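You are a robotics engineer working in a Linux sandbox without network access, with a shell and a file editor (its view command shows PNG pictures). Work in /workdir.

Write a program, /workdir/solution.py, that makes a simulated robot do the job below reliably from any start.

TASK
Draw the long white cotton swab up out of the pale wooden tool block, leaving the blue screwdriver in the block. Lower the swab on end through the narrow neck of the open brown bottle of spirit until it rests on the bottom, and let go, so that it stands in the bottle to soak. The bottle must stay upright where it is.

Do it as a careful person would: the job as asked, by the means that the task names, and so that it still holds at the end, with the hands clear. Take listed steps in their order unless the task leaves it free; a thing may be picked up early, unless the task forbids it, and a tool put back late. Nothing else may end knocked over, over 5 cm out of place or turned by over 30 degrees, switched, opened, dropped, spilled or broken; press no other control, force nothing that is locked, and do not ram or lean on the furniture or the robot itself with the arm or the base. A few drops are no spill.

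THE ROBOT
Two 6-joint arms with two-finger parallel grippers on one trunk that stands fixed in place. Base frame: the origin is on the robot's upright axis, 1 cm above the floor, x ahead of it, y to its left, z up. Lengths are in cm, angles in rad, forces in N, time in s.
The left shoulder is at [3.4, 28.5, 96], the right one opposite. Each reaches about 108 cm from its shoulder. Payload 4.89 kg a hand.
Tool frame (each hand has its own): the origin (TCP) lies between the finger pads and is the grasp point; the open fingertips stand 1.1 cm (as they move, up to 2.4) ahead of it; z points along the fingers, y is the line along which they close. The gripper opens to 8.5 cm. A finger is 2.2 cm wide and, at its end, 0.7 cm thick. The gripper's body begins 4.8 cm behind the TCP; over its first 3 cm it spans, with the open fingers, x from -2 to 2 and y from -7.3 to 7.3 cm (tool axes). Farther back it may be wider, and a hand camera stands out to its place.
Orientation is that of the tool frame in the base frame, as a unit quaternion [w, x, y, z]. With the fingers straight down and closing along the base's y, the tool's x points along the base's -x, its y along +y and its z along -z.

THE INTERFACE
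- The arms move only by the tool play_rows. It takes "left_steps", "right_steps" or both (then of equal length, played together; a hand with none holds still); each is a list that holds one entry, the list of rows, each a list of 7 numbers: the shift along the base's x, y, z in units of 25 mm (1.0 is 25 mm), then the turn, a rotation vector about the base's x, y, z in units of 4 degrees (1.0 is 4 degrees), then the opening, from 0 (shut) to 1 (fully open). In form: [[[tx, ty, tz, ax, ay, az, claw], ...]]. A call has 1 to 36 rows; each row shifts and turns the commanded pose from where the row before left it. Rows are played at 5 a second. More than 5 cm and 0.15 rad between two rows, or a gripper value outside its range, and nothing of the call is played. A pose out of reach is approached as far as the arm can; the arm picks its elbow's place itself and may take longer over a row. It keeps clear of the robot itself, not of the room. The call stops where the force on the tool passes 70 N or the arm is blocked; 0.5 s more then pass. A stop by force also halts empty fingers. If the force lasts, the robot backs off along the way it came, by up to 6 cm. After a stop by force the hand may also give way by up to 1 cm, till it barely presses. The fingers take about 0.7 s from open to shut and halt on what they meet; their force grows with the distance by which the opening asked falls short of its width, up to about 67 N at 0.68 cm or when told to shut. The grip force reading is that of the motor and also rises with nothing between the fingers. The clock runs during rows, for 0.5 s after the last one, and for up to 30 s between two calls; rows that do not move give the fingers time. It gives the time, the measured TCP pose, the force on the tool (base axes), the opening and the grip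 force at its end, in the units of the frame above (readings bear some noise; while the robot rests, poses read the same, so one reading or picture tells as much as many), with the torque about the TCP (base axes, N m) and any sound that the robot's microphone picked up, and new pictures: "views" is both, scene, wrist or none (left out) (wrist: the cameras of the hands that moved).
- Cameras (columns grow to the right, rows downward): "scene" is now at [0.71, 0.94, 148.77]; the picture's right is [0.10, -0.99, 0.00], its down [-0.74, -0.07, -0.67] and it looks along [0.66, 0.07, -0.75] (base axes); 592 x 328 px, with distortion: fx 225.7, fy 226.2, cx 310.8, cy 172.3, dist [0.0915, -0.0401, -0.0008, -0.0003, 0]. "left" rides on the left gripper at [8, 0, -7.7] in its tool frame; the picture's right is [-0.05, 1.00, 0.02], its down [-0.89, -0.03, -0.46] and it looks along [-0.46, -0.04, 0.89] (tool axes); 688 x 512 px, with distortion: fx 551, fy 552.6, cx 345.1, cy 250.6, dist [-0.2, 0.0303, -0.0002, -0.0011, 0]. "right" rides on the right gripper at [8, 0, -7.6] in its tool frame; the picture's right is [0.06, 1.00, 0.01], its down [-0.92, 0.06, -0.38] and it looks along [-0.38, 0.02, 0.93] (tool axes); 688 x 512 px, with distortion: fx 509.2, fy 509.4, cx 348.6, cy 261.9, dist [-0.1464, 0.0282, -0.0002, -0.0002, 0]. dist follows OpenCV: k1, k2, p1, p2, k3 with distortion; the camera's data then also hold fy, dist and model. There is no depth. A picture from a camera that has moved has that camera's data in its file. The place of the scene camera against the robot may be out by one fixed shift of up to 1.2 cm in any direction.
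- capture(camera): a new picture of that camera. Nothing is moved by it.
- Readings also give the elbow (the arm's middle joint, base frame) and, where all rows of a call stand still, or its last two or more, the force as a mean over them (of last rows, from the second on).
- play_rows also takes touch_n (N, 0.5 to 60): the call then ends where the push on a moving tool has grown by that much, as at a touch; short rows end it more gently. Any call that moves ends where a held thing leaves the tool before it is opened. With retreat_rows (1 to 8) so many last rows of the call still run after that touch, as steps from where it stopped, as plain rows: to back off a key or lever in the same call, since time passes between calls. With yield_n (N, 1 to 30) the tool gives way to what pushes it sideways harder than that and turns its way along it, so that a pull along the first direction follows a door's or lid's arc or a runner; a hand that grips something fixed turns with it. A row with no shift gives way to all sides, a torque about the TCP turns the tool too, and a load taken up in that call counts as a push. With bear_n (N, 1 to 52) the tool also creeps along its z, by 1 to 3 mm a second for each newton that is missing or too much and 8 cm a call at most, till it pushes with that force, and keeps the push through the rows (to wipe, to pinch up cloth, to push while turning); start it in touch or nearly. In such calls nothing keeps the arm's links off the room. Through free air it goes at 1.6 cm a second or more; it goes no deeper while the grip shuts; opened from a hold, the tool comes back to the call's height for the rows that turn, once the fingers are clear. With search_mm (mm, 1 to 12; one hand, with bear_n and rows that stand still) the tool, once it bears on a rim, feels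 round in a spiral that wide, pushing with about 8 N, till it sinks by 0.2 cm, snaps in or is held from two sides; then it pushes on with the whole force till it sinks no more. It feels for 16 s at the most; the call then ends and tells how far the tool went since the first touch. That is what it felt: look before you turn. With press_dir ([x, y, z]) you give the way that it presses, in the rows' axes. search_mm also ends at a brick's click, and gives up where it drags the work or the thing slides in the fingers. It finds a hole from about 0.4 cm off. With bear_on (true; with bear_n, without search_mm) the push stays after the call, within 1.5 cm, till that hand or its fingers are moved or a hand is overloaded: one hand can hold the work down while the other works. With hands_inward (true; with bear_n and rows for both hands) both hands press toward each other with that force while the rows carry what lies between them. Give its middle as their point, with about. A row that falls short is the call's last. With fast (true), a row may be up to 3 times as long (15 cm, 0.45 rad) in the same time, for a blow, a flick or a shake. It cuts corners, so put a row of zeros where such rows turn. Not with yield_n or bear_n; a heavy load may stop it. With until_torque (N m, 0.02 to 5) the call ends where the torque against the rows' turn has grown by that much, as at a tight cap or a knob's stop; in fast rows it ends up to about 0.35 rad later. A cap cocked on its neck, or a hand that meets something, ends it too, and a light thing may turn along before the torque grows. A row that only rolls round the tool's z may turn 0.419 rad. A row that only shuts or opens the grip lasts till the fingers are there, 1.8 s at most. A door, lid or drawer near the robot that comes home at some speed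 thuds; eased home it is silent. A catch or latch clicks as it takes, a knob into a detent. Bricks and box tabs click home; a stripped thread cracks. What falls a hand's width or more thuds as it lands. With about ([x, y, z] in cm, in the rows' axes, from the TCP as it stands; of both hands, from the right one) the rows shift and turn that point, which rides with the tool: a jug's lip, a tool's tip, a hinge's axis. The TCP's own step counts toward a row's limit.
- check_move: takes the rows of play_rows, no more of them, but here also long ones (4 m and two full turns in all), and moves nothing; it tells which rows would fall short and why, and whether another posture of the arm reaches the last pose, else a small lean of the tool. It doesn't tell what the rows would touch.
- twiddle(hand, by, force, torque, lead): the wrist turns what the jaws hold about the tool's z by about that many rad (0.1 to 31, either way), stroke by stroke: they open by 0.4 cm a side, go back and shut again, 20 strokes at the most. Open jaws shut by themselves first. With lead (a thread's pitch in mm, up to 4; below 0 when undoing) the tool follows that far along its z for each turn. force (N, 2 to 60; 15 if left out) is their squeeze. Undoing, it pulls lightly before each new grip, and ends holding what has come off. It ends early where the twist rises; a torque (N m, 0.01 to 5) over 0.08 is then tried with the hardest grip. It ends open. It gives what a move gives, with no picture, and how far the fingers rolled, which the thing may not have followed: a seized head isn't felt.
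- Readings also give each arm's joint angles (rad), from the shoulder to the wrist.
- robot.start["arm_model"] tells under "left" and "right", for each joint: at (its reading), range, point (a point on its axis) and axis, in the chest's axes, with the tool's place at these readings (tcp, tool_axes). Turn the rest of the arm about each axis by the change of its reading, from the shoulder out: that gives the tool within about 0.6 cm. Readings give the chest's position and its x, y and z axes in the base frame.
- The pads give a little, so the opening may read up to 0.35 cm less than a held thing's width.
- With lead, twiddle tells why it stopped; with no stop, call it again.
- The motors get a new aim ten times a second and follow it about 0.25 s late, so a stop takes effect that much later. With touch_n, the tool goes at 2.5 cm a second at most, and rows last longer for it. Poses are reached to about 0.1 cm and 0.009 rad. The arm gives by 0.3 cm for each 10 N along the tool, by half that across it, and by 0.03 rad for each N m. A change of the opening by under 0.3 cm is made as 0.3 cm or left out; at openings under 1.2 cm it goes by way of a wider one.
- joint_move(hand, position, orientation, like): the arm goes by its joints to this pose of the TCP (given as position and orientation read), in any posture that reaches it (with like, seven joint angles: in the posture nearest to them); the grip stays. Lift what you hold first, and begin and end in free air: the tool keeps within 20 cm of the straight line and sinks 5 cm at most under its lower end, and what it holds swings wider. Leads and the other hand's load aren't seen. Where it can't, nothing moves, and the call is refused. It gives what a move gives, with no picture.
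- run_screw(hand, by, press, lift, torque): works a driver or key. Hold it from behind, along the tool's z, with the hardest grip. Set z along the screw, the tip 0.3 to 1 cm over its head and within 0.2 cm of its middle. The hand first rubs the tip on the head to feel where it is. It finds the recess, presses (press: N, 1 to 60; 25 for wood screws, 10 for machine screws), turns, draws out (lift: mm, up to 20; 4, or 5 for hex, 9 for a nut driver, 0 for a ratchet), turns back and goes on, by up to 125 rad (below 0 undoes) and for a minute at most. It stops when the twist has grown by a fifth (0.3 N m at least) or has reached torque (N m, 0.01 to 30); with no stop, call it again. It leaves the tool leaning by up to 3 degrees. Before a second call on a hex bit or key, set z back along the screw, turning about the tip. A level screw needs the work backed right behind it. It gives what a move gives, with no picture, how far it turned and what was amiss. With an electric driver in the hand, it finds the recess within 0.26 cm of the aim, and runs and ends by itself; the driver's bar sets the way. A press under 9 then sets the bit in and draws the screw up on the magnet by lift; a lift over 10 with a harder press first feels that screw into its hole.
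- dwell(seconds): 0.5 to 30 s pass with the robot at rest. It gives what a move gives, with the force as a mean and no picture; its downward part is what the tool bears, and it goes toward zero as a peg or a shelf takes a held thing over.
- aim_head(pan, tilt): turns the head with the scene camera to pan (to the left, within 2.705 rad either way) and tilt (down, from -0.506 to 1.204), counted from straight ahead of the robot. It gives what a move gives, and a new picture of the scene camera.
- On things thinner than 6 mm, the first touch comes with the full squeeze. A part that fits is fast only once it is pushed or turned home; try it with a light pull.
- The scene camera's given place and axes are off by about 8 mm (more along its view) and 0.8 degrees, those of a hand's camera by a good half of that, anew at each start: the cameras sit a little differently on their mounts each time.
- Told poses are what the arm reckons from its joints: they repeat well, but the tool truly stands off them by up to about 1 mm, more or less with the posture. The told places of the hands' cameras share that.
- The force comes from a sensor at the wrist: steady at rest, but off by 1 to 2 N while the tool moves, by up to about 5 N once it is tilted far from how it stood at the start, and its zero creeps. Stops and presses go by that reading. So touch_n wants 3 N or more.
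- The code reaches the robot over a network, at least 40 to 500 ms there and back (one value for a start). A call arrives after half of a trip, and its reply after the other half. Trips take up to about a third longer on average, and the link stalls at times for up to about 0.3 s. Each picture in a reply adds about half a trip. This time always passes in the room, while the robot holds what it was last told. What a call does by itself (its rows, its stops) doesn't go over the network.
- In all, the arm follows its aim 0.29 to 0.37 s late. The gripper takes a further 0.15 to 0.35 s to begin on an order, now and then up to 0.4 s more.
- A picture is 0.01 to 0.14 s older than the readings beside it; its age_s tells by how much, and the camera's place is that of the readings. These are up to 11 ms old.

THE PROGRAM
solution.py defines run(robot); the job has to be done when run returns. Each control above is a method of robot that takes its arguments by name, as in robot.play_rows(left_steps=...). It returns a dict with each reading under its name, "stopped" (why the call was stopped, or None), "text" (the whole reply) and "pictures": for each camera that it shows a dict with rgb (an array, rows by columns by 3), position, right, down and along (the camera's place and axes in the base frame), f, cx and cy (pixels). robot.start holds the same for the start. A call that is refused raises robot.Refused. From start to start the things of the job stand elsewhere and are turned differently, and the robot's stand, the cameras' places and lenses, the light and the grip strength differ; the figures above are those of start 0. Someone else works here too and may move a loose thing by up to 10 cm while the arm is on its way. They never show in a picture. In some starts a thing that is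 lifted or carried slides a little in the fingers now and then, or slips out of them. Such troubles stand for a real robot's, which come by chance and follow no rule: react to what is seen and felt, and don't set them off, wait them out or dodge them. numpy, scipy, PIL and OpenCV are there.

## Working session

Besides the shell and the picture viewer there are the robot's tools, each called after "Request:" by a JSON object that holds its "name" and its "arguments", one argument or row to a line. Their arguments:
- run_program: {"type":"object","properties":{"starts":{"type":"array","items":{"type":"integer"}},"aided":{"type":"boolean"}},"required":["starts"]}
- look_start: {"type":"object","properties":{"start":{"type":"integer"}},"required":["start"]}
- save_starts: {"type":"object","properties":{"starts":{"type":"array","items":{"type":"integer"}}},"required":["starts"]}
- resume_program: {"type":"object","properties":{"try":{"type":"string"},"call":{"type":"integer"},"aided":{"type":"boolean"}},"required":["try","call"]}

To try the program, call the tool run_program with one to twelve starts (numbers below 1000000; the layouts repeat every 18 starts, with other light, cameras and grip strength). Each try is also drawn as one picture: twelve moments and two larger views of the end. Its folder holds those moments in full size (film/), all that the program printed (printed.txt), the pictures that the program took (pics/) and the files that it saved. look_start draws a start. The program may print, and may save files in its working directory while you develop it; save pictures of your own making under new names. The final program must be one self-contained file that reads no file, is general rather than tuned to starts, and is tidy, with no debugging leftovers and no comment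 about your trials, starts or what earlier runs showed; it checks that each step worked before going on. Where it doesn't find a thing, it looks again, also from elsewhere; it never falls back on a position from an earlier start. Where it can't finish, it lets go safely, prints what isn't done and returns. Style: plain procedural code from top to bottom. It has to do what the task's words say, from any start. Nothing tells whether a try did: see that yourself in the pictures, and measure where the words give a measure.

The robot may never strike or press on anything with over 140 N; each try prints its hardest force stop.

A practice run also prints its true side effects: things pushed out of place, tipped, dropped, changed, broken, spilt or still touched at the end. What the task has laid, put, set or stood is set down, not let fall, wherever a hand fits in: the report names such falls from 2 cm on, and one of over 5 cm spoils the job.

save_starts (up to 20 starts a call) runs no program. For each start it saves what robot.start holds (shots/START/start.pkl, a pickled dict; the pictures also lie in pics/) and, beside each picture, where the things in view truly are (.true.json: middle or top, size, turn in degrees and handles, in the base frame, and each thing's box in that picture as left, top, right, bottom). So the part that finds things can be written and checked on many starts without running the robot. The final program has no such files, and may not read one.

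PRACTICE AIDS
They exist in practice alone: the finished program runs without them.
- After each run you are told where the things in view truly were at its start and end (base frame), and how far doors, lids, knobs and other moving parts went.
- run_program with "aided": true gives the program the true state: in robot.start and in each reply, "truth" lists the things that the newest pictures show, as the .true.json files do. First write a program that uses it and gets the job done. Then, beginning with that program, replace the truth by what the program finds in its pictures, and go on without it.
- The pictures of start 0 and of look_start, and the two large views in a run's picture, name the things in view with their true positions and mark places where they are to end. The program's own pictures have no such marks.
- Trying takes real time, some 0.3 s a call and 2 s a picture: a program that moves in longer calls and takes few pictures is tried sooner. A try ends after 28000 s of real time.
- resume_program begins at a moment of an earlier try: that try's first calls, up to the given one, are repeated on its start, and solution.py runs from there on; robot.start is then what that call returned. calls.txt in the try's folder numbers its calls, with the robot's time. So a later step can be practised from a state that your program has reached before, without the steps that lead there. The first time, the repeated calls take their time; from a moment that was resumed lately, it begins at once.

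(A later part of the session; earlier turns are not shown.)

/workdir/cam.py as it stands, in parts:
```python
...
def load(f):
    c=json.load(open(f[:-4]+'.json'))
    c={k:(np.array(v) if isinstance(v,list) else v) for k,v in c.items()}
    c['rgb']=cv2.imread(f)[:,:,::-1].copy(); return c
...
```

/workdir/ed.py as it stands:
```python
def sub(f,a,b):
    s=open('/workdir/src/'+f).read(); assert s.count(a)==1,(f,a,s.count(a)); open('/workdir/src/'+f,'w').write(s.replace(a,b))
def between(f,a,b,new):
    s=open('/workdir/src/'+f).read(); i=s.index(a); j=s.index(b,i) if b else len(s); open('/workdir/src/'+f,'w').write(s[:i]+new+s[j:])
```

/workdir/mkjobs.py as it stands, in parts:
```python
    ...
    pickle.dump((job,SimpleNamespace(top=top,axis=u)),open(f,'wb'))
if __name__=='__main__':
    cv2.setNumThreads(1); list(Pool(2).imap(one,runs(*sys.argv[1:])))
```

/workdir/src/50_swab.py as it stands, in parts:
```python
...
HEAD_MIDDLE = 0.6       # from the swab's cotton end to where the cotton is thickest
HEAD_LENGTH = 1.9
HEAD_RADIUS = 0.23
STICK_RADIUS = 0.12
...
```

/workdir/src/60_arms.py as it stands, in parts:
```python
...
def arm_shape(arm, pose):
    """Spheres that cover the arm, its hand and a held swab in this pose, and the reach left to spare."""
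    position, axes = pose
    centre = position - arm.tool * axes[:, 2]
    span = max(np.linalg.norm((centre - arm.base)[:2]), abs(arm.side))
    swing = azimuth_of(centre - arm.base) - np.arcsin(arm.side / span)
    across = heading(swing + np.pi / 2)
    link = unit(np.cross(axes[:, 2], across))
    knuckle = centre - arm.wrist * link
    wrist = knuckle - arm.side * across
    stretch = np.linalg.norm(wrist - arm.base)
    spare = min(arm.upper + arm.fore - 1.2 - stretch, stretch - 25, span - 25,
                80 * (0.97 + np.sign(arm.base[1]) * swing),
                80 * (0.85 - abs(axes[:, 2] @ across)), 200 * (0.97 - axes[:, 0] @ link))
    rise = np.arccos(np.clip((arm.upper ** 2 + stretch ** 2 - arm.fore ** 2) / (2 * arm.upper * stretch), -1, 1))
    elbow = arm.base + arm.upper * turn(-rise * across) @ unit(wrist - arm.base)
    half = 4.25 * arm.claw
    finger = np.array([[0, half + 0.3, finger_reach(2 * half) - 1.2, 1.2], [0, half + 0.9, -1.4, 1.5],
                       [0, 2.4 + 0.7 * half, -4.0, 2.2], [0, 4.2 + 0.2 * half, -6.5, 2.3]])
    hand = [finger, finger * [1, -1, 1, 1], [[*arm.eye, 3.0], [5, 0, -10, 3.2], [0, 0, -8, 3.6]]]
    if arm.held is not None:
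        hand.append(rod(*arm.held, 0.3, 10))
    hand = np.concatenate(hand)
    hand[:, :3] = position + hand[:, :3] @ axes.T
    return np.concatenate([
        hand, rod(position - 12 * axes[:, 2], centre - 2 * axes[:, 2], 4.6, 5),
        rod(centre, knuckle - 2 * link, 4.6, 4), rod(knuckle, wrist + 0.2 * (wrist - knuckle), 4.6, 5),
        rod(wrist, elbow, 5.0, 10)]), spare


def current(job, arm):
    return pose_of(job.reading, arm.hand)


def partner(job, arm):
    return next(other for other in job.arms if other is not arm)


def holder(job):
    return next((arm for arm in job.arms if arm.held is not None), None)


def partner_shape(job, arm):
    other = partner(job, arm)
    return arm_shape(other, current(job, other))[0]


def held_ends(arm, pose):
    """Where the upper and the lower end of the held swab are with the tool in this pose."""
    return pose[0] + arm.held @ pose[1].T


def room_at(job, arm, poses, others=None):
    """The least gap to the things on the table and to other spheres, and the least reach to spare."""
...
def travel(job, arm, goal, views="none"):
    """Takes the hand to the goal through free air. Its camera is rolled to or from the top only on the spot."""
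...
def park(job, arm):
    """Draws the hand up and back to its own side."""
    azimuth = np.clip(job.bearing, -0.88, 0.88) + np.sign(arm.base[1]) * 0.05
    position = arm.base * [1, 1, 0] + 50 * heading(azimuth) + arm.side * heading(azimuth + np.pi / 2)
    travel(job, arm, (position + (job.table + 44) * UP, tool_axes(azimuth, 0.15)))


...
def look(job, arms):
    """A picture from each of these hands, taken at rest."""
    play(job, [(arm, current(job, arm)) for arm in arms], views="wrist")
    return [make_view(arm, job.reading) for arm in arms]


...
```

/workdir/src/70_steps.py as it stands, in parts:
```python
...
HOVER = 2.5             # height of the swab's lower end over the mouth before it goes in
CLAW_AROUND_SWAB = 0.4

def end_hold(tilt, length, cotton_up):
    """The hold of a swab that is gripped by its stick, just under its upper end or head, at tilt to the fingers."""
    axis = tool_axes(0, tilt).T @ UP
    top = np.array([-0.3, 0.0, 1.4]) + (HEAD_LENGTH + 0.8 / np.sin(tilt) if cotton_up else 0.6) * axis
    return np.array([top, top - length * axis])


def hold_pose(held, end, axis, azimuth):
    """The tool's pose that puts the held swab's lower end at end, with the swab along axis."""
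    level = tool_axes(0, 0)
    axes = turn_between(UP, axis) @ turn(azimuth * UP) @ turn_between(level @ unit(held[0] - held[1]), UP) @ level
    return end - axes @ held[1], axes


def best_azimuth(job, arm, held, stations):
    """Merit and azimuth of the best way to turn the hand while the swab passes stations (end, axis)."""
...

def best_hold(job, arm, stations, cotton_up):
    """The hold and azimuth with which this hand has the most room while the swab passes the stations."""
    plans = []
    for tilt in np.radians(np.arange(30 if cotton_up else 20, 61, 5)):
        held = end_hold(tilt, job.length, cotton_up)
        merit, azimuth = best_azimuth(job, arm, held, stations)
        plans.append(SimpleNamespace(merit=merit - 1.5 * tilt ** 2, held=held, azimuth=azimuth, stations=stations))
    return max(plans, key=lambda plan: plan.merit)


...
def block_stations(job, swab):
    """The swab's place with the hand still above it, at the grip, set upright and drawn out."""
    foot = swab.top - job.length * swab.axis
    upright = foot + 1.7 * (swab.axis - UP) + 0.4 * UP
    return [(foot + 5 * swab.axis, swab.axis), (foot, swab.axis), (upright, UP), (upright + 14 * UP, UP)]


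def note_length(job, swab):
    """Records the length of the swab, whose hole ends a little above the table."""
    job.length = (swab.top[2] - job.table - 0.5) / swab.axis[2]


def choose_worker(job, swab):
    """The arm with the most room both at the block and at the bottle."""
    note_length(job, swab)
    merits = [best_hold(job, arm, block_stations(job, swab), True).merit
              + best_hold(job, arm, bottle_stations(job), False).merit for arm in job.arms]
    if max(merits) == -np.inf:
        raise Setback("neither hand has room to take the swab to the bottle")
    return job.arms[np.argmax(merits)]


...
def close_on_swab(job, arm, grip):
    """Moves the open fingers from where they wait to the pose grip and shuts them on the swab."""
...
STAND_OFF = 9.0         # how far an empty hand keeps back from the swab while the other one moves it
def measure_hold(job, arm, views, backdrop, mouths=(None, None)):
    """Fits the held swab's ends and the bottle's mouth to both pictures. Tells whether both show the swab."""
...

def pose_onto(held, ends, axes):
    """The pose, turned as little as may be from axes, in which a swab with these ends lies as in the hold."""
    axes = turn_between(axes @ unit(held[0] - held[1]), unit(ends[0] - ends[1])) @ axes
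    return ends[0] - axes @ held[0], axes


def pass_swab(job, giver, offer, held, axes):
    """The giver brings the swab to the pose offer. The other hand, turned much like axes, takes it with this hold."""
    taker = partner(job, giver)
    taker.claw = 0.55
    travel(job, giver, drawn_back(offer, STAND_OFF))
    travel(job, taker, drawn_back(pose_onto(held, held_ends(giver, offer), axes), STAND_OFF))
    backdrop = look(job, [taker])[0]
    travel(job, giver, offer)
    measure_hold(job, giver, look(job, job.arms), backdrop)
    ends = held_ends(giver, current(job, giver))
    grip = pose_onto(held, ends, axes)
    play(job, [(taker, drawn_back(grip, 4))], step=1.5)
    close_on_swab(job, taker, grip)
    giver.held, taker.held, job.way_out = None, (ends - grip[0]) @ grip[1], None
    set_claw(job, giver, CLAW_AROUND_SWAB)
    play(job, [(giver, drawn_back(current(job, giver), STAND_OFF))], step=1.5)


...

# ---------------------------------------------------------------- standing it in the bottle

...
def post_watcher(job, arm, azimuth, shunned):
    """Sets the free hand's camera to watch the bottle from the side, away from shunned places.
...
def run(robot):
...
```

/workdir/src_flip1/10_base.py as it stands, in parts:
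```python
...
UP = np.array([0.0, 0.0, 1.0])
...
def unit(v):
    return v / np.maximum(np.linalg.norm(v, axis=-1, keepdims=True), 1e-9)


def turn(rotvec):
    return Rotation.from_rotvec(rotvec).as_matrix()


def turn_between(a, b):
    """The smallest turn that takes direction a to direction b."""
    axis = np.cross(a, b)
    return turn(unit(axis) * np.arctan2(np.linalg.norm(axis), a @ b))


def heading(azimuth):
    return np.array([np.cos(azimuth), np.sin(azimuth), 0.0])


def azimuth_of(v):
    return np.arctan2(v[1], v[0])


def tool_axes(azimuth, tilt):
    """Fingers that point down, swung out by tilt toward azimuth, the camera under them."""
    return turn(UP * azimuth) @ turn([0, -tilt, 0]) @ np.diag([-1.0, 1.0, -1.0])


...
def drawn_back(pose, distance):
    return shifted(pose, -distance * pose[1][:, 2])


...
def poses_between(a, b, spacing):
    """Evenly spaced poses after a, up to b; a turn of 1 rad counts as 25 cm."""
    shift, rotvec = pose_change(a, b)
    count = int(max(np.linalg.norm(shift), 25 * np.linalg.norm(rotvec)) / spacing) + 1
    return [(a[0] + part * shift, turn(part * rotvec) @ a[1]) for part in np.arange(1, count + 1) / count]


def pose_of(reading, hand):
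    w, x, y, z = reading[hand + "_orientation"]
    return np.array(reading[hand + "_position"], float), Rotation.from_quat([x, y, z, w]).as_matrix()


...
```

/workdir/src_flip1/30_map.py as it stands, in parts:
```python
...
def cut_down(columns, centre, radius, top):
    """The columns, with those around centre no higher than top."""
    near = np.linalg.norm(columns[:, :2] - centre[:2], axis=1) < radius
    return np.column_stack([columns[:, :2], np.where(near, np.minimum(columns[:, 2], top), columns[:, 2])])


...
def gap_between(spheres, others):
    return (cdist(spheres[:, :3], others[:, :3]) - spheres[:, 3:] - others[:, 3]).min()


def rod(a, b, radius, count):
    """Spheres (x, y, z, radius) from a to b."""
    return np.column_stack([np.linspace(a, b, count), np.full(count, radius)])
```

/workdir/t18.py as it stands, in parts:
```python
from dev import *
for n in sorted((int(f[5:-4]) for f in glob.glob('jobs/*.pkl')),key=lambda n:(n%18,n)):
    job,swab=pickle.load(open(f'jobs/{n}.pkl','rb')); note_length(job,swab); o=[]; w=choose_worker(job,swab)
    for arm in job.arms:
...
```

```bash
cd /workdir && python3 - <<'EOF'
from ed import *
A='60_arms.py'; F='70_steps.py'
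between(F,'def end_hold','def hold_pose','''def slant_hold(tilt, overhang, length):
    """The hold of a swab that is gripped at overhang from its upper end, with the fingers at tilt to it.

    The stick runs aslant out to the pads' tips: square across them it would roll toward the palm.
    """
    axis = tool_axes(0, tilt).T @ UP
    top = np.array([-0.3, 0.0, 1.4]) + overhang * axis
    return np.array([top, top - length * axis])


''')
between(F,'def best_hold','def note_length','''def best_hold(job, arm, stations, overhang, least_tilt):
    """The hold and azimuth with which this hand has the most room while the swab passes the stations."""
    plans = []
    for tilt in np.arange(least_tilt, 0.9, 0.085):
        held = slant_hold(tilt, overhang, job.length)
        merit, azimuth = best_azimuth(job, arm, held, stations)
        plans.append(SimpleNamespace(merit=merit - 1.5 * tilt ** 2, held=held, azimuth=azimuth, stations=stations))
    return max(plans, key=lambda plan: plan.merit)


def block_plan(job, arm, swab):
    """The grip under the cotton head. The hand starts above the swab, grips it, sets it upright and draws it out."""
    foot = swab.top - job.length * swab.axis
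    upright = foot + 1.7 * (swab.axis - UP) + 0.4 * UP
    stations = [(foot + 7 * swab.axis, swab.axis), (foot, swab.axis), (upright, UP), (upright + 14 * UP, UP)]
    return best_hold(job, arm, stations, overhang=3.4, least_tilt=0.53)


def bottle_stations(job):
    """The swab over the bottle and in it."""
    return [(job.mouth + (HOVER + 0.5) * UP, UP), (job.mouth - job.bottle_height * UP, UP)]


def bottle_plan(job, arm):
    """The grip on the bare end, which is all that stays out of the bottle."""
    return best_hold(job, arm, bottle_stations(job), overhang=0.7, least_tilt=0.35)


''')
sub(F,'''    merits = [best_hold(job, arm, block_stations(job, swab), True).merit
              + best_hold(job, arm, bottle_stations(job), False).merit for arm in job.arms]
''','''    merits = [block_plan(job, arm, swab).merit + bottle_plan(job, arm).merit for arm in job.arms]
''')
between(F,'def pass_swab','# ---------------------------------------------------------------- standing it in the bottle','''def meeting_poses(job, giver, held):
    """The poses with the most room, high over the table, in which the giver's swab lies in this hold of the taker."""
    arms = giver, partner(job, giver)
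    options = []
    for spin in (-1.57, -1.2, 1.2, 1.57):
        pair = [hold_pose(each, -job.length / 2 * UP, UP, azimuth) for each, azimuth in ((giver.held, 0), (held, spin))]
        giving, taking = (axes[:, 2] for _, axes in pair)
        ahead, left = unit(giving + taking), unit(taking - giving) * np.sign(giver.base[1])
        for part, pitch, distance, aside in product((0.4, 0.8), (0, 0.3, 0.6), (56, 63, 70), (-10, 0, 10)):
            facing = turn(part * job.bearing * UP)
            middle = facing @ [distance, aside, job.table + 41]
            frame = facing @ turn([0, pitch, 0]) @ np.array([ahead, left, np.cross(ahead, left)])
            poses = [(middle + frame @ position, frame @ axes) for position, axes in pair]
            gap, spare = np.min([room_at(job, arm, [pose, drawn_back(pose, STAND_OFF)])
                                 for arm, pose in zip(arms, poses)], axis=0)
            effort = sum(axes[2, 0] for _, axes in poses) + 0.03 * np.linalg.norm(middle - job.mouth) - abs(spin)
            options.append((min(gap, 6) + 0.5 * min(spare, 8) - effort, poses))
    return max(options, key=lambda option: option[0])[1]


def pass_swab(job, giver, held):
    """The giver holds the swab out, and the other hand looks at it and takes it with this hold."""
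    taker = partner(job, giver)
    taker.claw = CLAW_AROUND_SWAB
    offer, grip = meeting_poses(job, giver, held)
    travel(job, giver, drawn_back(offer, STAND_OFF))
    travel(job, taker, drawn_back(grip, STAND_OFF))
    backdrop = look(job, [taker])[0]
    travel(job, giver, offer)
    measure_hold(job, giver, look(job, job.arms), backdrop)
    ends = held_ends(giver, current(job, giver))
    grip = pose_onto(held, ends, grip[1])
    play(job, [(taker, drawn_back(grip, 5))], step=1.5)
    close_on_swab(job, taker, grip)
    giver.held, taker.held, job.way_out = None, (ends - grip[0]) @ grip[1], None
    set_claw(job, giver, CLAW_AROUND_SWAB)
    play(job, [(giver, drawn_back(current(job, giver), STAND_OFF))], step=1.5)


def turn_over(job, arm):
    """The other hand takes the swab by its middle, turns its bare end to this hand and gives it back."""
    helper = partner(job, arm)
    if arm.held is not None and not job.cotton_down:
        pass_swab(job, arm, slant_hold(0.85, job.length / 2 + 1.8, job.length))
    if helper.held is not None:
        pass_swab(job, helper, bottle_plan(job, arm).held[::-1])
        arm.held, job.cotton_down = arm.held[::-1], True


''')
between(F,'def pose_onto','def meeting_poses','''def pose_onto(held, ends, axes):
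    """The pose, turned as little as may be from axes, in which a swab with these ends lies as in the hold."""
    axes = turn_between(axes @ unit(held[0] - held[1]), unit(ends[0] - ends[1])) @ axes
    return ends[1] - axes @ held[1], axes


''')
sub('50_swab.py','HEAD_LENGTH = 1.9\n','')
sub(A,'80 * (0.85 - abs(axes[:, 2] @ across))','150 * (0.95 - abs(axes[:, 2] @ across))')
EOF
cat > t13.py <<'EOF'
# dry run of the turning and the carry with a perfect robot
from dev import *
import dev
from multiprocessing import Pool
G=run.__globals__
def setpose(job,arm,pose):
    q=Rotation.from_matrix(pose[1]).as_quat(); job.reading[arm.hand+'_position']=pose[0]; job.reading[arm.hand+'_orientation']=np.r_[q[3],q[:3]]
def diag(arm,pose):
    position, axes = pose
    centre = position - arm.tool * axes[:, 2]
    span = max(np.linalg.norm((centre - arm.base)[:2]), abs(arm.side))
    across = heading(azimuth_of(centre - arm.base) - np.arcsin(arm.side / span) + np.pi / 2)
    link = unit(np.cross(axes[:, 2], across))
    return abs(axes[:,2]@across), abs(np.degrees(np.arctan2(-axes[:,1]@link,-axes[:,0]@link)))
def play(job,moves,step=3,**k):
    for arm,pose in moves:
        if arm.held is not None: job.carry+=np.linalg.norm(pose[0]-current(job,arm)[0])
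        for p in poses_between(current(job,arm),pose,2):
            setpose(job,arm,p); job.w=np.maximum(job.w,diag(arm,p))
            S=[arm_shape(SimpleNamespace(**{**vars(a),'held':None}),current(job,a)) for a in job.arms]
            job.gaps.append(gap_between(S[0][0],S[1][0])); job.spare=min(job.spare,S[0][1],S[1][1])
            job.tg=min(job.tg,room_at(job,arm,[p])[0])
            if sys._getframe(1).f_code.co_name=='travel':
                h=holder(job); job.sg=min(job.sg,gap_between(rod(*held_ends(h,current(job,h)),.2,20),partner_shape(job,h)))
    job.n+=1; return True
def set_claw(job,arm,c):
    arm.claw=c
    if c==0: job.marks.append(f"{job.gaps[-1]:.1f}@{np.rint(current(job,arm)[0][:2]).astype(int)}z{current(job,arm)[1][2,2]:.1f}")
G.update(play=play,set_claw=set_claw,look=lambda j,a:[None]*2,measure_hold=lambda *a:True,holds_something=lambda *a:True)
def one(n):
    job,swab=pickle.load(open(f'jobs/{n}.pkl','rb')); job.gaps=[];job.marks=[];job.spare=job.sg=job.tg=99;job.n=0;job.carry=0;job.cotton_down=False;job.w=np.zeros(2)
    try:
        arm=choose_worker(job,swab); p=job.pick=block_plan(job,arm,swab); arm.held=p.held; park(job,partner(job,arm))
        setpose(job,arm,hold_pose(p.held,*p.stations[3],p.azimuth));  arm.claw=0; job.n=0; t=time.time()
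        job.columns = cut_down(job.columns, swab.top, 3.5, job.table + 4)
        turn_over(job,arm); partner(job,arm).claw=1.
        post_watcher(job,arm,best_azimuth(job,arm,arm.held,bottle_stations(job))[1],[]); r='ok'
    except Setback as e: r=str(e)
    T=lambda h:round(np.degrees(np.arctan2(*(h[1]-h[0])[[0,2]])))
    return ' '.join(map(str,[n%18,n,arm.hand[0],r,T(p.held),T(holder(job).held),'n',job.n,*job.marks,f'min {min(job.gaps):.1f} sw {job.sg:.1f} tb {job.tg:.1f} sp {job.spare:.1f} w {job.w[0]:.2f} {job.w[1]:.0f} carry {job.carry:.0f} cpu {time.time()-t:.0f}']))
N=sorted((int(f[5:-4]) for f in glob.glob('jobs/*.pkl')),key=lambda n:(n%18,n))
if len(sys.argv)<2: N=list({n%18:n for n in N}.values())
elif sys.argv[1]!='all': N=list(map(int,sys.argv[1:]))
if __name__=='__main__':
    for l in Pool(2).imap(one,N): print(l)
EOF
time python3 t13.py
```

```text
0 126 r there is no free way for the right hand 45 49 n 8 1.6@[ 70 -11]z-0.3 min 1.0 sw 5.8 tb 9.8 sp 8.4 w 0.77 64 carry 72 cpu 1
1 127 r ok 40 20 n 18 1.3@[ 69 -13]z-0.3 2.7@[69 -9]z-0.2 min 0.8 sw 5.8 tb 3.3 sp 0.2 w 0.95 124 carry 99 cpu 1
2 128 l ok 35 20 n 21 1.3@[70 -3]z-0.3 2.7@[69  5]z-0.2 min 0.8 sw 5.8 tb 3.3 sp 0.7 w 0.95 124 carry 86 cpu 1
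3 129 l ok 30 35 n 22 1.8@[ 70 -10]z-0.3 3.5@[70  8]z-0.3 min 1.1 sw 3.9 tb 3.3 sp 3.0 w 0.93 140 carry 95 cpu 4
4 112 r ok 30 44 n 19 1.9@[ 69 -15]z-0.5 3.6@[ 71 -10]z-0.3 min 1.1 sw 5.8 tb 3.3 sp 2.8 w 0.91 150 carry 122 cpu 1
5 113 r ok 40 25 n 18 1.4@[ 67 -20]z-0.5 2.8@[69 -8]z-0.3 min 0.8 sw 5.8 tb 3.3 sp 0.6 w 0.95 119 carry 131 cpu 1
6 114 l ok 30 30 n 24 1.8@[71 -4]z-0.3 3.4@[69 11]z-0.3 min 1.0 sw 5.2 tb 3.3 sp 1.3 w 0.94 135 carry 117 cpu 1
7 115 l ok 45 25 n 21 1.7@[70 -1]z-0.3 3.5@[69  7]z-0.3 min 1.0 sw 5.8 tb 3.3 sp 0.8 w 0.94 130 carry 93 cpu 1
8 116 r there is no free way for the left hand 30 49 n 7 1.7@[ 70 -12]z-0.3 min 1.0 sw 5.8 tb 5.6 sp 6.4 w 0.44 51 carry 53 cpu 4
9 117 r ok 30 20 n 20 1.2@[ 70 -13]z-0.3 2.6@[69 -9]z-0.2 min 0.8 sw 5.8 tb 3.3 sp 0.3 w 0.95 124 carry 108 cpu 1
10 118 r ok 30 25 n 18 1.0@[70 -9]z-0.3 2.2@[69 -6]z-0.3 min 0.7 sw 5.8 tb 3.3 sp 1.6 w 0.94 130 carry 106 cpu 1
11 119 l there is no free way for the left hand 30 20 n 18 1.3@[ 70 -12]z-0.3 2.7@[69  6]z-0.2 min 0.8 sw 3.4 tb 10.5 sp 0.5 w 0.95 124 carry 87 cpu 6
12 120 r ok 35 25 n 20 1.5@[ 70 -11]z-0.3 3.0@[69 -9]z-0.3 min 0.9 sw 5.8 tb 3.3 sp 0.8 w 0.94 130 carry 104 cpu 1
13 121 r ok 35 20 n 18 1.3@[70 -8]z-0.3 2.7@[69 -7]z-0.2 min 0.8 sw 5.8 tb 3.3 sp 0.5 w 0.95 124 carry 98 cpu 1
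14 122 r there is no free way for the right hand 45 49 n 8 1.7@[ 69 -13]z-0.3 min 1.0 sw 5.8 tb 10.1 sp 8.5 w 0.77 64 carry 73 cpu 1
15 123 r ok 30 20 n 18 1.2@[ 70 -11]z-0.3 2.6@[ 68 -10]z-0.2 min 0.8 sw 5.8 tb 3.3 sp 0.2 w 0.95 124 carry 92 cpu 1
16 124 l ok 30 44 n 21 1.6@[71 -7]z-0.3 3.1@[71  9]z-0.3 min 0.9 sw 3.0 tb 3.3 sp 5.4 w 0.91 150 carry 115 cpu 1
17 125 l ok 30 30 n 18 1.1@[70  9]z-0.3 2.4@[69 12]z-0.3 min 0.7 sw 5.8 tb 3.3 sp 1.7 w 0.94 135 carry 102 cpu 1
real	0m18.079s
user	0m33.804s
sys	0m1.856s
```

```bash
cd /workdir && ls && wc -l src/*.py && cat build.sh && cat src/10_base.py
```

```text
an.py
build.sh
cam.py
dev.py
devtail.py
ed.py
exp_tail.py
ho.py
hook_shuttle.py
hook_track.py
jobs
lay.pkl
m2.py
mkjobs.py
mont.py
pics
runs
shots
solution.py
solution_noflip.py
src
src_flip1
src_noflip
start0
t1.py
t10.py
t11.py
t12.py
t13.py
t14.py
t15.py
t16.py
t17.py
t18.py
t2.py
t3.py
t4.py
t5.py
t6.py
t7.py
t8.py
t9.py
t_bot.py
t_cal.py
t_crop.py
t_fing.py
t_map.py
t_prof.py
t_sw.py
tl.py
tmp
tr.py
tr2.py
trk.py
   85 src/10_base.py
   73 src/20_camera.py
   28 src/25_calib.py
   81 src/30_map.py
  103 src/40_bottle.py
  170 src/50_swab.py
  216 src/60_arms.py
  501 src/70_steps.py
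 1257 total
cd /workdir; cat src/*.py > solution.py; [ "$1" = final ] || cat devtail.py >> solution.py; python3 -c "import solution"
"""Draws the cotton swab out of the tool block, turns its cotton end down and stands it in the spirit bottle.

Lengths are in cm and angles in rad, in the robot's base frame. A pose is a pair
(position, axes) of the TCP, with the tool's x, y and z as the columns of axes.
A hold is where the swab's upper and lower end lie in the tool frame, as two rows.
"""
from itertools import combinations, product
from types import SimpleNamespace

import cv2
import numpy as np
from scipy import ndimage
from scipy.optimize import least_squares
from scipy.spatial.distance import cdist
from scipy.spatial.transform import Rotation

HANDS = ("left", "right")
UP = np.array([0.0, 0.0, 1.0])


class Setback(Exception):
    """A step did not work; the message says which."""


# ---------------------------------------------------------------- geometry

def unit(v):
    return v / np.maximum(np.linalg.norm(v, axis=-1, keepdims=True), 1e-9)


def turn(rotvec):
    return Rotation.from_rotvec(rotvec).as_matrix()


def turn_between(a, b):
    """The smallest turn that takes direction a to direction b."""
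    axis = np.cross(a, b)
    return turn(unit(axis) * np.arctan2(np.linalg.norm(axis), a @ b))


def heading(azimuth):
    return np.array([np.cos(azimuth), np.sin(azimuth), 0.0])


def azimuth_of(v):
    return np.arctan2(v[1], v[0])


def tool_axes(azimuth, tilt):
    """Fingers that point down, swung out by tilt toward azimuth, the camera under them."""
    return turn(UP * azimuth) @ turn([0, -tilt, 0]) @ np.diag([-1.0, 1.0, -1.0])


def shifted(pose, shift):
    return pose[0] + shift, pose[1]


def drawn_back(pose, distance):
    return shifted(pose, -distance * pose[1][:, 2])


def pose_change(a, b):
    """Shift and rotation vector from pose a to pose b."""
    return b[0] - a[0], Rotation.from_matrix(b[1] @ a[1].T).as_rotvec()


def poses_between(a, b, spacing):
    """Evenly spaced poses after a, up to b; a turn of 1 rad counts as 25 cm."""
    shift, rotvec = pose_change(a, b)
    count = int(max(np.linalg.norm(shift), 25 * np.linalg.norm(rotvec)) / spacing) + 1
    return [(a[0] + part * shift, turn(part * rotvec) @ a[1]) for part in np.arange(1, count + 1) / count]


def pose_of(reading, hand):
    w, x, y, z = reading[hand + "_orientation"]
    return np.array(reading[hand + "_position"], float), Rotation.from_quat([x, y, z, w]).as_matrix()


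def meeting_point(lines):
    """The point nearest to lines, each given by two points, and its largest distance from them."""
    across = [np.eye(3) - np.outer(unit(b - a), unit(b - a)) for a, b in lines]
    point = np.linalg.lstsq(sum(across), sum(m @ a for m, (a, _) in zip(across, lines)), rcond=None)[0]
    return point, max(np.linalg.norm(m @ (point - a)) for m, (a, _) in zip(across, lines))
```

```bash
cd /workdir && cat src/20_camera.py src/25_calib.py src/30_map.py src/40_bottle.py
```

```text
# ---------------------------------------------------------------- pictures

BLACK = 2.4             # every tone inside a picture is above this


def project(view, points):
    """Pixels (column, row) of points; those far outside the picture come out at -1000."""
    q = (points - view.position) @ view.axes
    xy = q[..., :2] / np.maximum(q[..., 2:], 1e-3)
    x, y = xy[..., 0], xy[..., 1]
    r2 = x * x + y * y
    k1, k2, p1, p2, k3 = view.dist
    gain = 1 + r2 * (k1 + r2 * (k2 + r2 * k3))
    bent = np.stack([x * gain + 2 * p1 * x * y + p2 * (r2 + 2 * x * x),
                     y * gain + 2 * p2 * x * y + p1 * (r2 + 2 * y * y)], -1)
    return np.where(r2[..., None] < 1.8, bent * view.focal + view.centre, -1000.0)


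def rays(view, pixels):
    """Unit directions in which the pixels look."""
    bent = (np.asarray(pixels, float) - view.centre) / view.focal
    xy = cv2.undistortPointsIter(bent.reshape(-1, 1, 2), np.eye(3), view.dist, None, None,
                                 (cv2.TERM_CRITERIA_COUNT, 20, 0)).reshape(bent.shape)
    return unit(np.concatenate([xy, np.ones_like(xy[..., :1])], -1)) @ view.axes.T


def sample(image, pixels):
    """The image's values at the pixels, zero outside it."""
    flat = np.asarray(pixels, np.float32).reshape(-1, 2)
    grid = np.pad(flat, ((0, -len(flat) % 256), (0, 0))).reshape(-1, 256, 2)
    values = cv2.remap(image, grid, None, cv2.INTER_LINEAR).reshape(-1, *image.shape[2:])
    return values[:len(flat)].reshape(np.shape(pixels)[:-1] + image.shape[2:])


def blur(image, sigma):
    return cv2.GaussianBlur(image, (0, 0), sigma)


def at_height(view, directions, z):
    """Where rays from the camera reach the height z."""
    return view.position + directions * ((z - view.position[2]) / np.minimum(directions[..., 2], -0.02))[..., None]


def finger_reach(opening):
    """How far the fingertips stand ahead of the TCP."""
    return np.interp(opening, [0.0, 3.0, 6.0, 8.5], [2.4, 2.35, 1.95, 1.1])


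def make_view(arm, reading):
    """A hand camera's picture with its geometry and a mask of what the fingers leave in sight."""
    picture = reading["pictures"][arm.hand]
    position, axes = pose_of(reading, arm.hand)
    camera_axes = np.column_stack([picture["right"], picture["down"], picture["along"]])
    rgb = np.asarray(picture["rgb"], np.float32)
    view = SimpleNamespace(
        arm=arm, pose=(position, axes), opening=reading[arm.hand + "_opening"], tone=np.log(blur(rgb, 0.6) + 12),
        position=picture["position"] + camera_axes @ arm.camera_error, axes=camera_axes,
        focal=np.array([picture["f"], picture.get("fy", picture["f"])]),
        centre=np.array([picture["cx"], picture["cy"]]),
        dist=np.array(picture.get("dist", np.zeros(5)), float))
    view.sight = np.ones(rgb.shape[:2], np.float32)
    inner, tip = view.opening / 2, finger_reach(view.opening)
    for side in (-1, 1):
        for outer, back, front in ((inner + 1.6, -2.0, tip + 0.2), (7.5, -3.5, tip - 3.8)):
            box = np.array(list(product((-1.4, 1.4), (side * (inner - 0.3), side * outer), (back, front))))
            edges = np.concatenate([np.linspace(a, b, 12) for a, b in combinations(box, 2)])
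            pixels = project(view, position + edges @ axes.T)
            pixels = pixels[pixels[:, 0] > -1000]
            if len(pixels) > 2:
                cv2.fillConvexPoly(view.sight, cv2.convexHull(pixels.astype(np.int32)), 0)
    return view


def pad_outline(view):
    """Points round the pale side face of each finger pad, their inward normals, and which lie on its ends."""
    inner, outer, tip = view.opening / 2 + 0.155, view.opening / 2 + 0.675, finger_reach(view.opening)
    edges = [(inner, z, 1, 0) for z in np.linspace(tip - 3.6, tip - 0.6, 6)]
    edges += [(outer, z, -1, 0) for z in np.linspace(tip - 3.6, tip - 1.5, 4)]
    edges += [(y, z, 0, 1.5) for y in np.linspace(inner + 0.08, outer - 0.08, 4) for z in (tip - 0.32, tip - 3.76)]
    y, z, across, along = np.array([(side * y, z, side * a, b) for y, z, a, b in edges for side in (-1, 1)]).T
    position, axes = view.pose
    points = position + np.column_stack([np.full_like(y, 1.1), y, z]) @ axes.T
    return points, np.column_stack([0 * y, across, along]) @ axes.T, along > 0


def camera_error(views):
    """The shift that makes a camera see the pads of its own fingers where they are."""
    shift = np.zeros(3)
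    for span, count, gap in ((1.1, 23, 0.15), (0.35, 17, 0.07), (0.06, 9, 0.03)):
        shifts = shift + np.array(list(product(np.linspace(-span, span, count), repeat=3))) * [1, 1, 2]
        scores = 0
        for view in views:
            points, normals, ends = pad_outline(view)
            points = points - (shifts @ view.axes.T)[:, None]
            inside, outside = (sample(view.tone, project(view, points + sign * gap * normals)) for sign in (1, -1))
            step = (inside - outside) * (np.minimum(inside, outside) > BLACK)
            scores += np.tanh(np.where(ends, np.abs(step).mean(-1), step.mean(-1)) / 0.4).mean(-1)
        shift = shifts[scores.argmax()]
    return shift if scores.max() > 0.3 * len(views) else np.zeros(3)


# ---------------------------------------------------------------- the table and what stands on it

def stereo_points(views):
    """Surface points in the first view, from matching it with the others over level planes."""
    first = views[0]
    rows, columns = first.sight.shape
    pixels = np.stack(np.meshgrid(np.arange(0, columns, 2.0), np.arange(0, rows, 2.0)), -1)
    directions = rays(first, pixels)
    greys = [blur(view.tone.mean(-1), 0.7) for view in views]

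    def local(image):
        return cv2.blur(image, (7, 7))

    own = sample(greys[0], pixels).astype(float)
    own_mean = local(own)
    own_spread = local(own * own) - own_mean ** 2 + 2e-5
    nearness = np.linspace(1 / 400, 1 / 18, 120)
    scores = np.zeros((len(nearness),) + own.shape, np.float32)
    for score, near in zip(scores, nearness):
        points = at_height(first, directions, first.position[2] - 1 / near)
        for view, grey in zip(views[1:], greys[1:]):
            other = sample(grey, project(view, points)).astype(float)
            mean = local(other)
            spread = local(other * other) - mean ** 2 + 2e-5
            match = (local(own * other) - own_mean * mean) / (0.5 * (own_spread + spread))
            score += (match - 2 * np.abs(mean - own_mean)) / (len(views) - 1)
    best = scores.argmax(0).clip(1, len(nearness) - 2)
    before, peak, after = (np.take_along_axis(scores, best[None] + k, 0)[0] for k in (-1, 0, 1))
    rival = np.where(np.abs(np.arange(len(nearness))[:, None, None] - best) > 5, scores, -1).max(0)
    good = (peak > 0.7) & (1 - rival > 1.6 * (1 - peak) + 0.02) & (sample(first.sight, pixels) > 0.5)
    planes = np.where(good & (directions[..., 2] < -0.2), best, 0).astype(np.int16)
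    cv2.filterSpeckles(planes, 0, 60, 1)
    fine = best + np.clip(0.5 * (after - before) / np.maximum(2 * peak - before - after, 1e-6), -1, 1)
    near = np.interp(fine, np.arange(len(nearness)), nearness)
    points = at_height(first, directions, first.position[2] - 1 / near)[planes > 1]
    return points[np.linalg.norm(points - first.position, axis=1) < 92]


def table_height(points, guess):
    """The height, within 20 cm of the guess, at which most points lie."""
    heights = points[np.abs(points[:, 2] - guess) < 20, 2]
    if len(heights) < 500:
        return None
    counts, edges = np.histogram(heights, np.arange(guess - 20, guess + 20, 0.25))
    peak = edges[ndimage.gaussian_filter1d(counts.astype(float), 2).argmax()]
    return np.median(heights[np.abs(heights - peak) < 1.5])


def obstacle_columns(points, table):
    """x, y and top of each square centimetre on which something stands."""
    raised = points[points[:, 2] > table + 2]
    cells, cell_of = np.unique(np.rint(raised[:, :2]), axis=0, return_inverse=True)
    columns = [[0.0, 0.0, 0.0]]
    for index, cell in enumerate(cells):
        heights = np.sort(raised[cell_of.ravel() == index, 2])
        if len(heights) >= 3:
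            columns.append([*cell, heights[-2]])
    return np.array(columns)


def cut_down(columns, centre, radius, top):
    """The columns, with those around centre no higher than top."""
    near = np.linalg.norm(columns[:, :2] - centre[:2], axis=1) < radius
    return np.column_stack([columns[:, :2], np.where(near, np.minimum(columns[:, 2], top), columns[:, 2])])


def gap_to_columns(spheres, columns):
    aside = np.maximum(cdist(spheres[:, :2], columns[:, :2]) - 0.5, 0)
    above = np.maximum(spheres[:, 2:3] - columns[:, 2], 0)
    return (np.sqrt((aside ** 2 + above ** 2).min(1)) - spheres[:, 3]).min()


def gap_between(spheres, others):
    return (cdist(spheres[:, :3], others[:, :3]) - spheres[:, 3:] - others[:, 3]).min()


def rod(a, b, radius, count):
    """Spheres (x, y, z, radius) from a to b."""
    return np.column_stack([np.linspace(a, b, count), np.full(count, radius)])


# ---------------------------------------------------------------- seeing the bottle

BOTTLE_HEIGHT = 12.6
# Radius over depth below the mouth, both as fractions of the bottle's height.
BOTTLE_DEPTH = [0.0, 0.14, 0.141, 0.165, 0.166, 0.18, 0.345, 1.0]
BOTTLE_RADIUS = [0.089, 0.089, 0.118, 0.118, 0.089, 0.095, 0.196, 0.196]


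def bottle_outline(eye):
    """Outline points and outward normals of a bottle of height 1 with its mouth at the origin."""
    depths = np.union1d(np.linspace(0, 1, 51), BOTTLE_DEPTH)
    radii = np.interp(depths, BOTTLE_DEPTH, BOTTLE_RADIUS)
    toward = unit(eye * [1, 1, 0])
    sideways = np.cross(UP, toward)
    spots = []
    for depth in np.r_[0.01:0.13:0.02, 0.2:0.5:0.025, 0.5:0.97:0.06]:
        lower, radius, upper = np.interp(depth + np.array([0.005, 0, -0.005]), BOTTLE_DEPTH, BOTTLE_RADIUS)
        cosine = (radius + (upper - lower) / 0.01 * (eye[2] + depth)) / (eye @ toward)
        if abs(cosine) < 1:
            spots += [(depth, radius, sign * np.arccos(cosine)) for sign in (-1, 1)]
    for depth, count in ((0.0, 28), (BOTTLE_DEPTH[2], 28), (BOTTLE_DEPTH[6], 28), (1.0, 20)):
        radius = np.interp(depth, BOTTLE_DEPTH, BOTTLE_RADIUS)
        spots += [(depth, radius, angle) for angle in np.arange(count) * 2 * np.pi / count]
    depth, radius, angle = np.array(spots).T
    outward = np.outer(np.cos(angle), toward) + np.outer(np.sin(angle), sideways)
    points = outward * radius[:, None] - np.outer(depth, UP)
    share = (eye[2] + depths) / (eye[2] + depth[:, None])
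    crossing = eye[:2] + share[..., None] * (points - eye)[:, None, :2]
    free = (np.linalg.norm(crossing, axis=-1) - radii).min(1) > -0.004
    normals = unit(np.cross(np.cross(UP, outward), points - eye))
    normals *= np.sign((normals * outward).sum(1))[:, None]
    return points[free], normals[free]


def fit_bottle(view, mouth, height):
    """The mouth's place that lays the outline on the picture's edges, and the share that then fits."""
    share = 0.0
    for reach in (6, 4, 2):
        points, normals = bottle_outline((view.position - mouth) / height)
        points = points * height
        pixels = project(view, mouth + points)
        across = unit(project(view, mouth + points + 0.05 * normals) - pixels)
        offsets = np.arange(-reach - 1, reach + 1.01, 0.25)
        probes = pixels[:, None] + offsets[:, None] * across[:, None]
        seen = sample(view.sight, probes).min(1) > 0.99
        if seen.sum() < 20:
            return mouth, 0.0
        colours = np.exp(sample(view.tone, probes[seen]))
        step = (colours[:, 8:] - colours[:, :-8]) / colours.mean(1, keepdims=True)
        glass = points[seen, 2] > -0.5 * height
        edge = np.where(glass[:, None], step[..., 1:].mean(-1), np.abs(step).mean(-1))
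        found = pixels[seen] + offsets[4:-4][edge.argmax(1), None] * across[seen]
        weight = np.clip(edge.max(1) / 0.15, 0, 1) * np.where(glass, 1, 0.5)

        def misfit(place):
            return ((project(view, place + points[seen]) - found) * across[seen]).sum(1)

        mouth = least_squares(lambda place: np.r_[weight * misfit(place), 0.5 * (place - mouth)],
                              mouth, loss="cauchy", f_scale=0.7).x
        slack = 0.6 + 0.04 * view.focal[0] / np.linalg.norm(mouth - view.position)
        share = np.mean(((np.abs(misfit(mouth)) < slack) & (edge.max(1) > 0.06))[glass])
    return mouth, share


def bottles_in(view, table):
    """Amber bottles that stand on the table in one picture, each with its mouth, height and fit."""
    rows, columns = view.sight.shape
    pixels = np.stack(np.meshgrid(np.arange(0, columns, 3.0), np.arange(0, rows, 3.0)), -1)
    mouths = at_height(view, rays(view, pixels), table + BOTTLE_HEIGHT)
    cool = np.where(view.sight > 0, blur(view.tone[..., 1:].mean(-1), 1.0), 0)
    scores = np.zeros(pixels.shape[:2])
    for row, column in product(range(0, scores.shape[0], 16), range(0, scores.shape[1], 16)):
        tile = np.s_[row:row + 16, column:column + 16]
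        eye = view.position - mouths[tile].mean((0, 1))
        if np.linalg.norm(eye) > 110:
            continue
        points, normals = bottle_outline(eye / BOTTLE_HEIGHT)
        glass = points[:, 2] > -0.5
        points, normals = mouths[tile][:, :, None] + points[glass] * BOTTLE_HEIGHT, normals[glass]
        outside, inside = (sample(cool, project(view, points + gap * normals)) for gap in (0.4, -0.4))
        scores[tile] = (np.tanh((outside - inside) / 0.25) * (np.minimum(outside, inside) > BLACK)).mean(-1)
    peaks = (scores == ndimage.maximum_filter(scores, 11)) & (scores > 0.4)
    found = []
    for mouth in mouths[peaks][np.argsort(-scores[peaks])[:5]]:
        mouth, share = fit_bottle(view, mouth, BOTTLE_HEIGHT)
        neck = mouth + np.array(list(product((-0.6, 0, 0.6), (-0.6, 0, 0.6), (0, -0.6))))
        amber = np.median(sample(view.tone, project(view, neck)) @ [1, 0, -1])
        scale = (table - view.position[2]) / (mouth[2] - BOTTLE_HEIGHT - view.position[2])
        if share > 0.68 and amber > 0.8 and 0.75 < scale < 1.25:
            found.append(SimpleNamespace(view=view, mouth=view.position + scale * (mouth - view.position),
                                         height=scale * BOTTLE_HEIGHT, share=share))
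    return found


def mouth_near(view, mouth, height):
    """Where this picture shows the mouth that is expected at mouth, or None."""
    spacing = 0.15 + 0.008 * np.linalg.norm(mouth - view.position)
    fits = [fit_bottle(view, mouth + view.axes[:, :2] @ offset, height)
            for offset in product((0, -spacing, spacing), repeat=2)]
    found, share = max(fits, key=lambda fit: fit[1])
    return found if share > 0.55 else None
```

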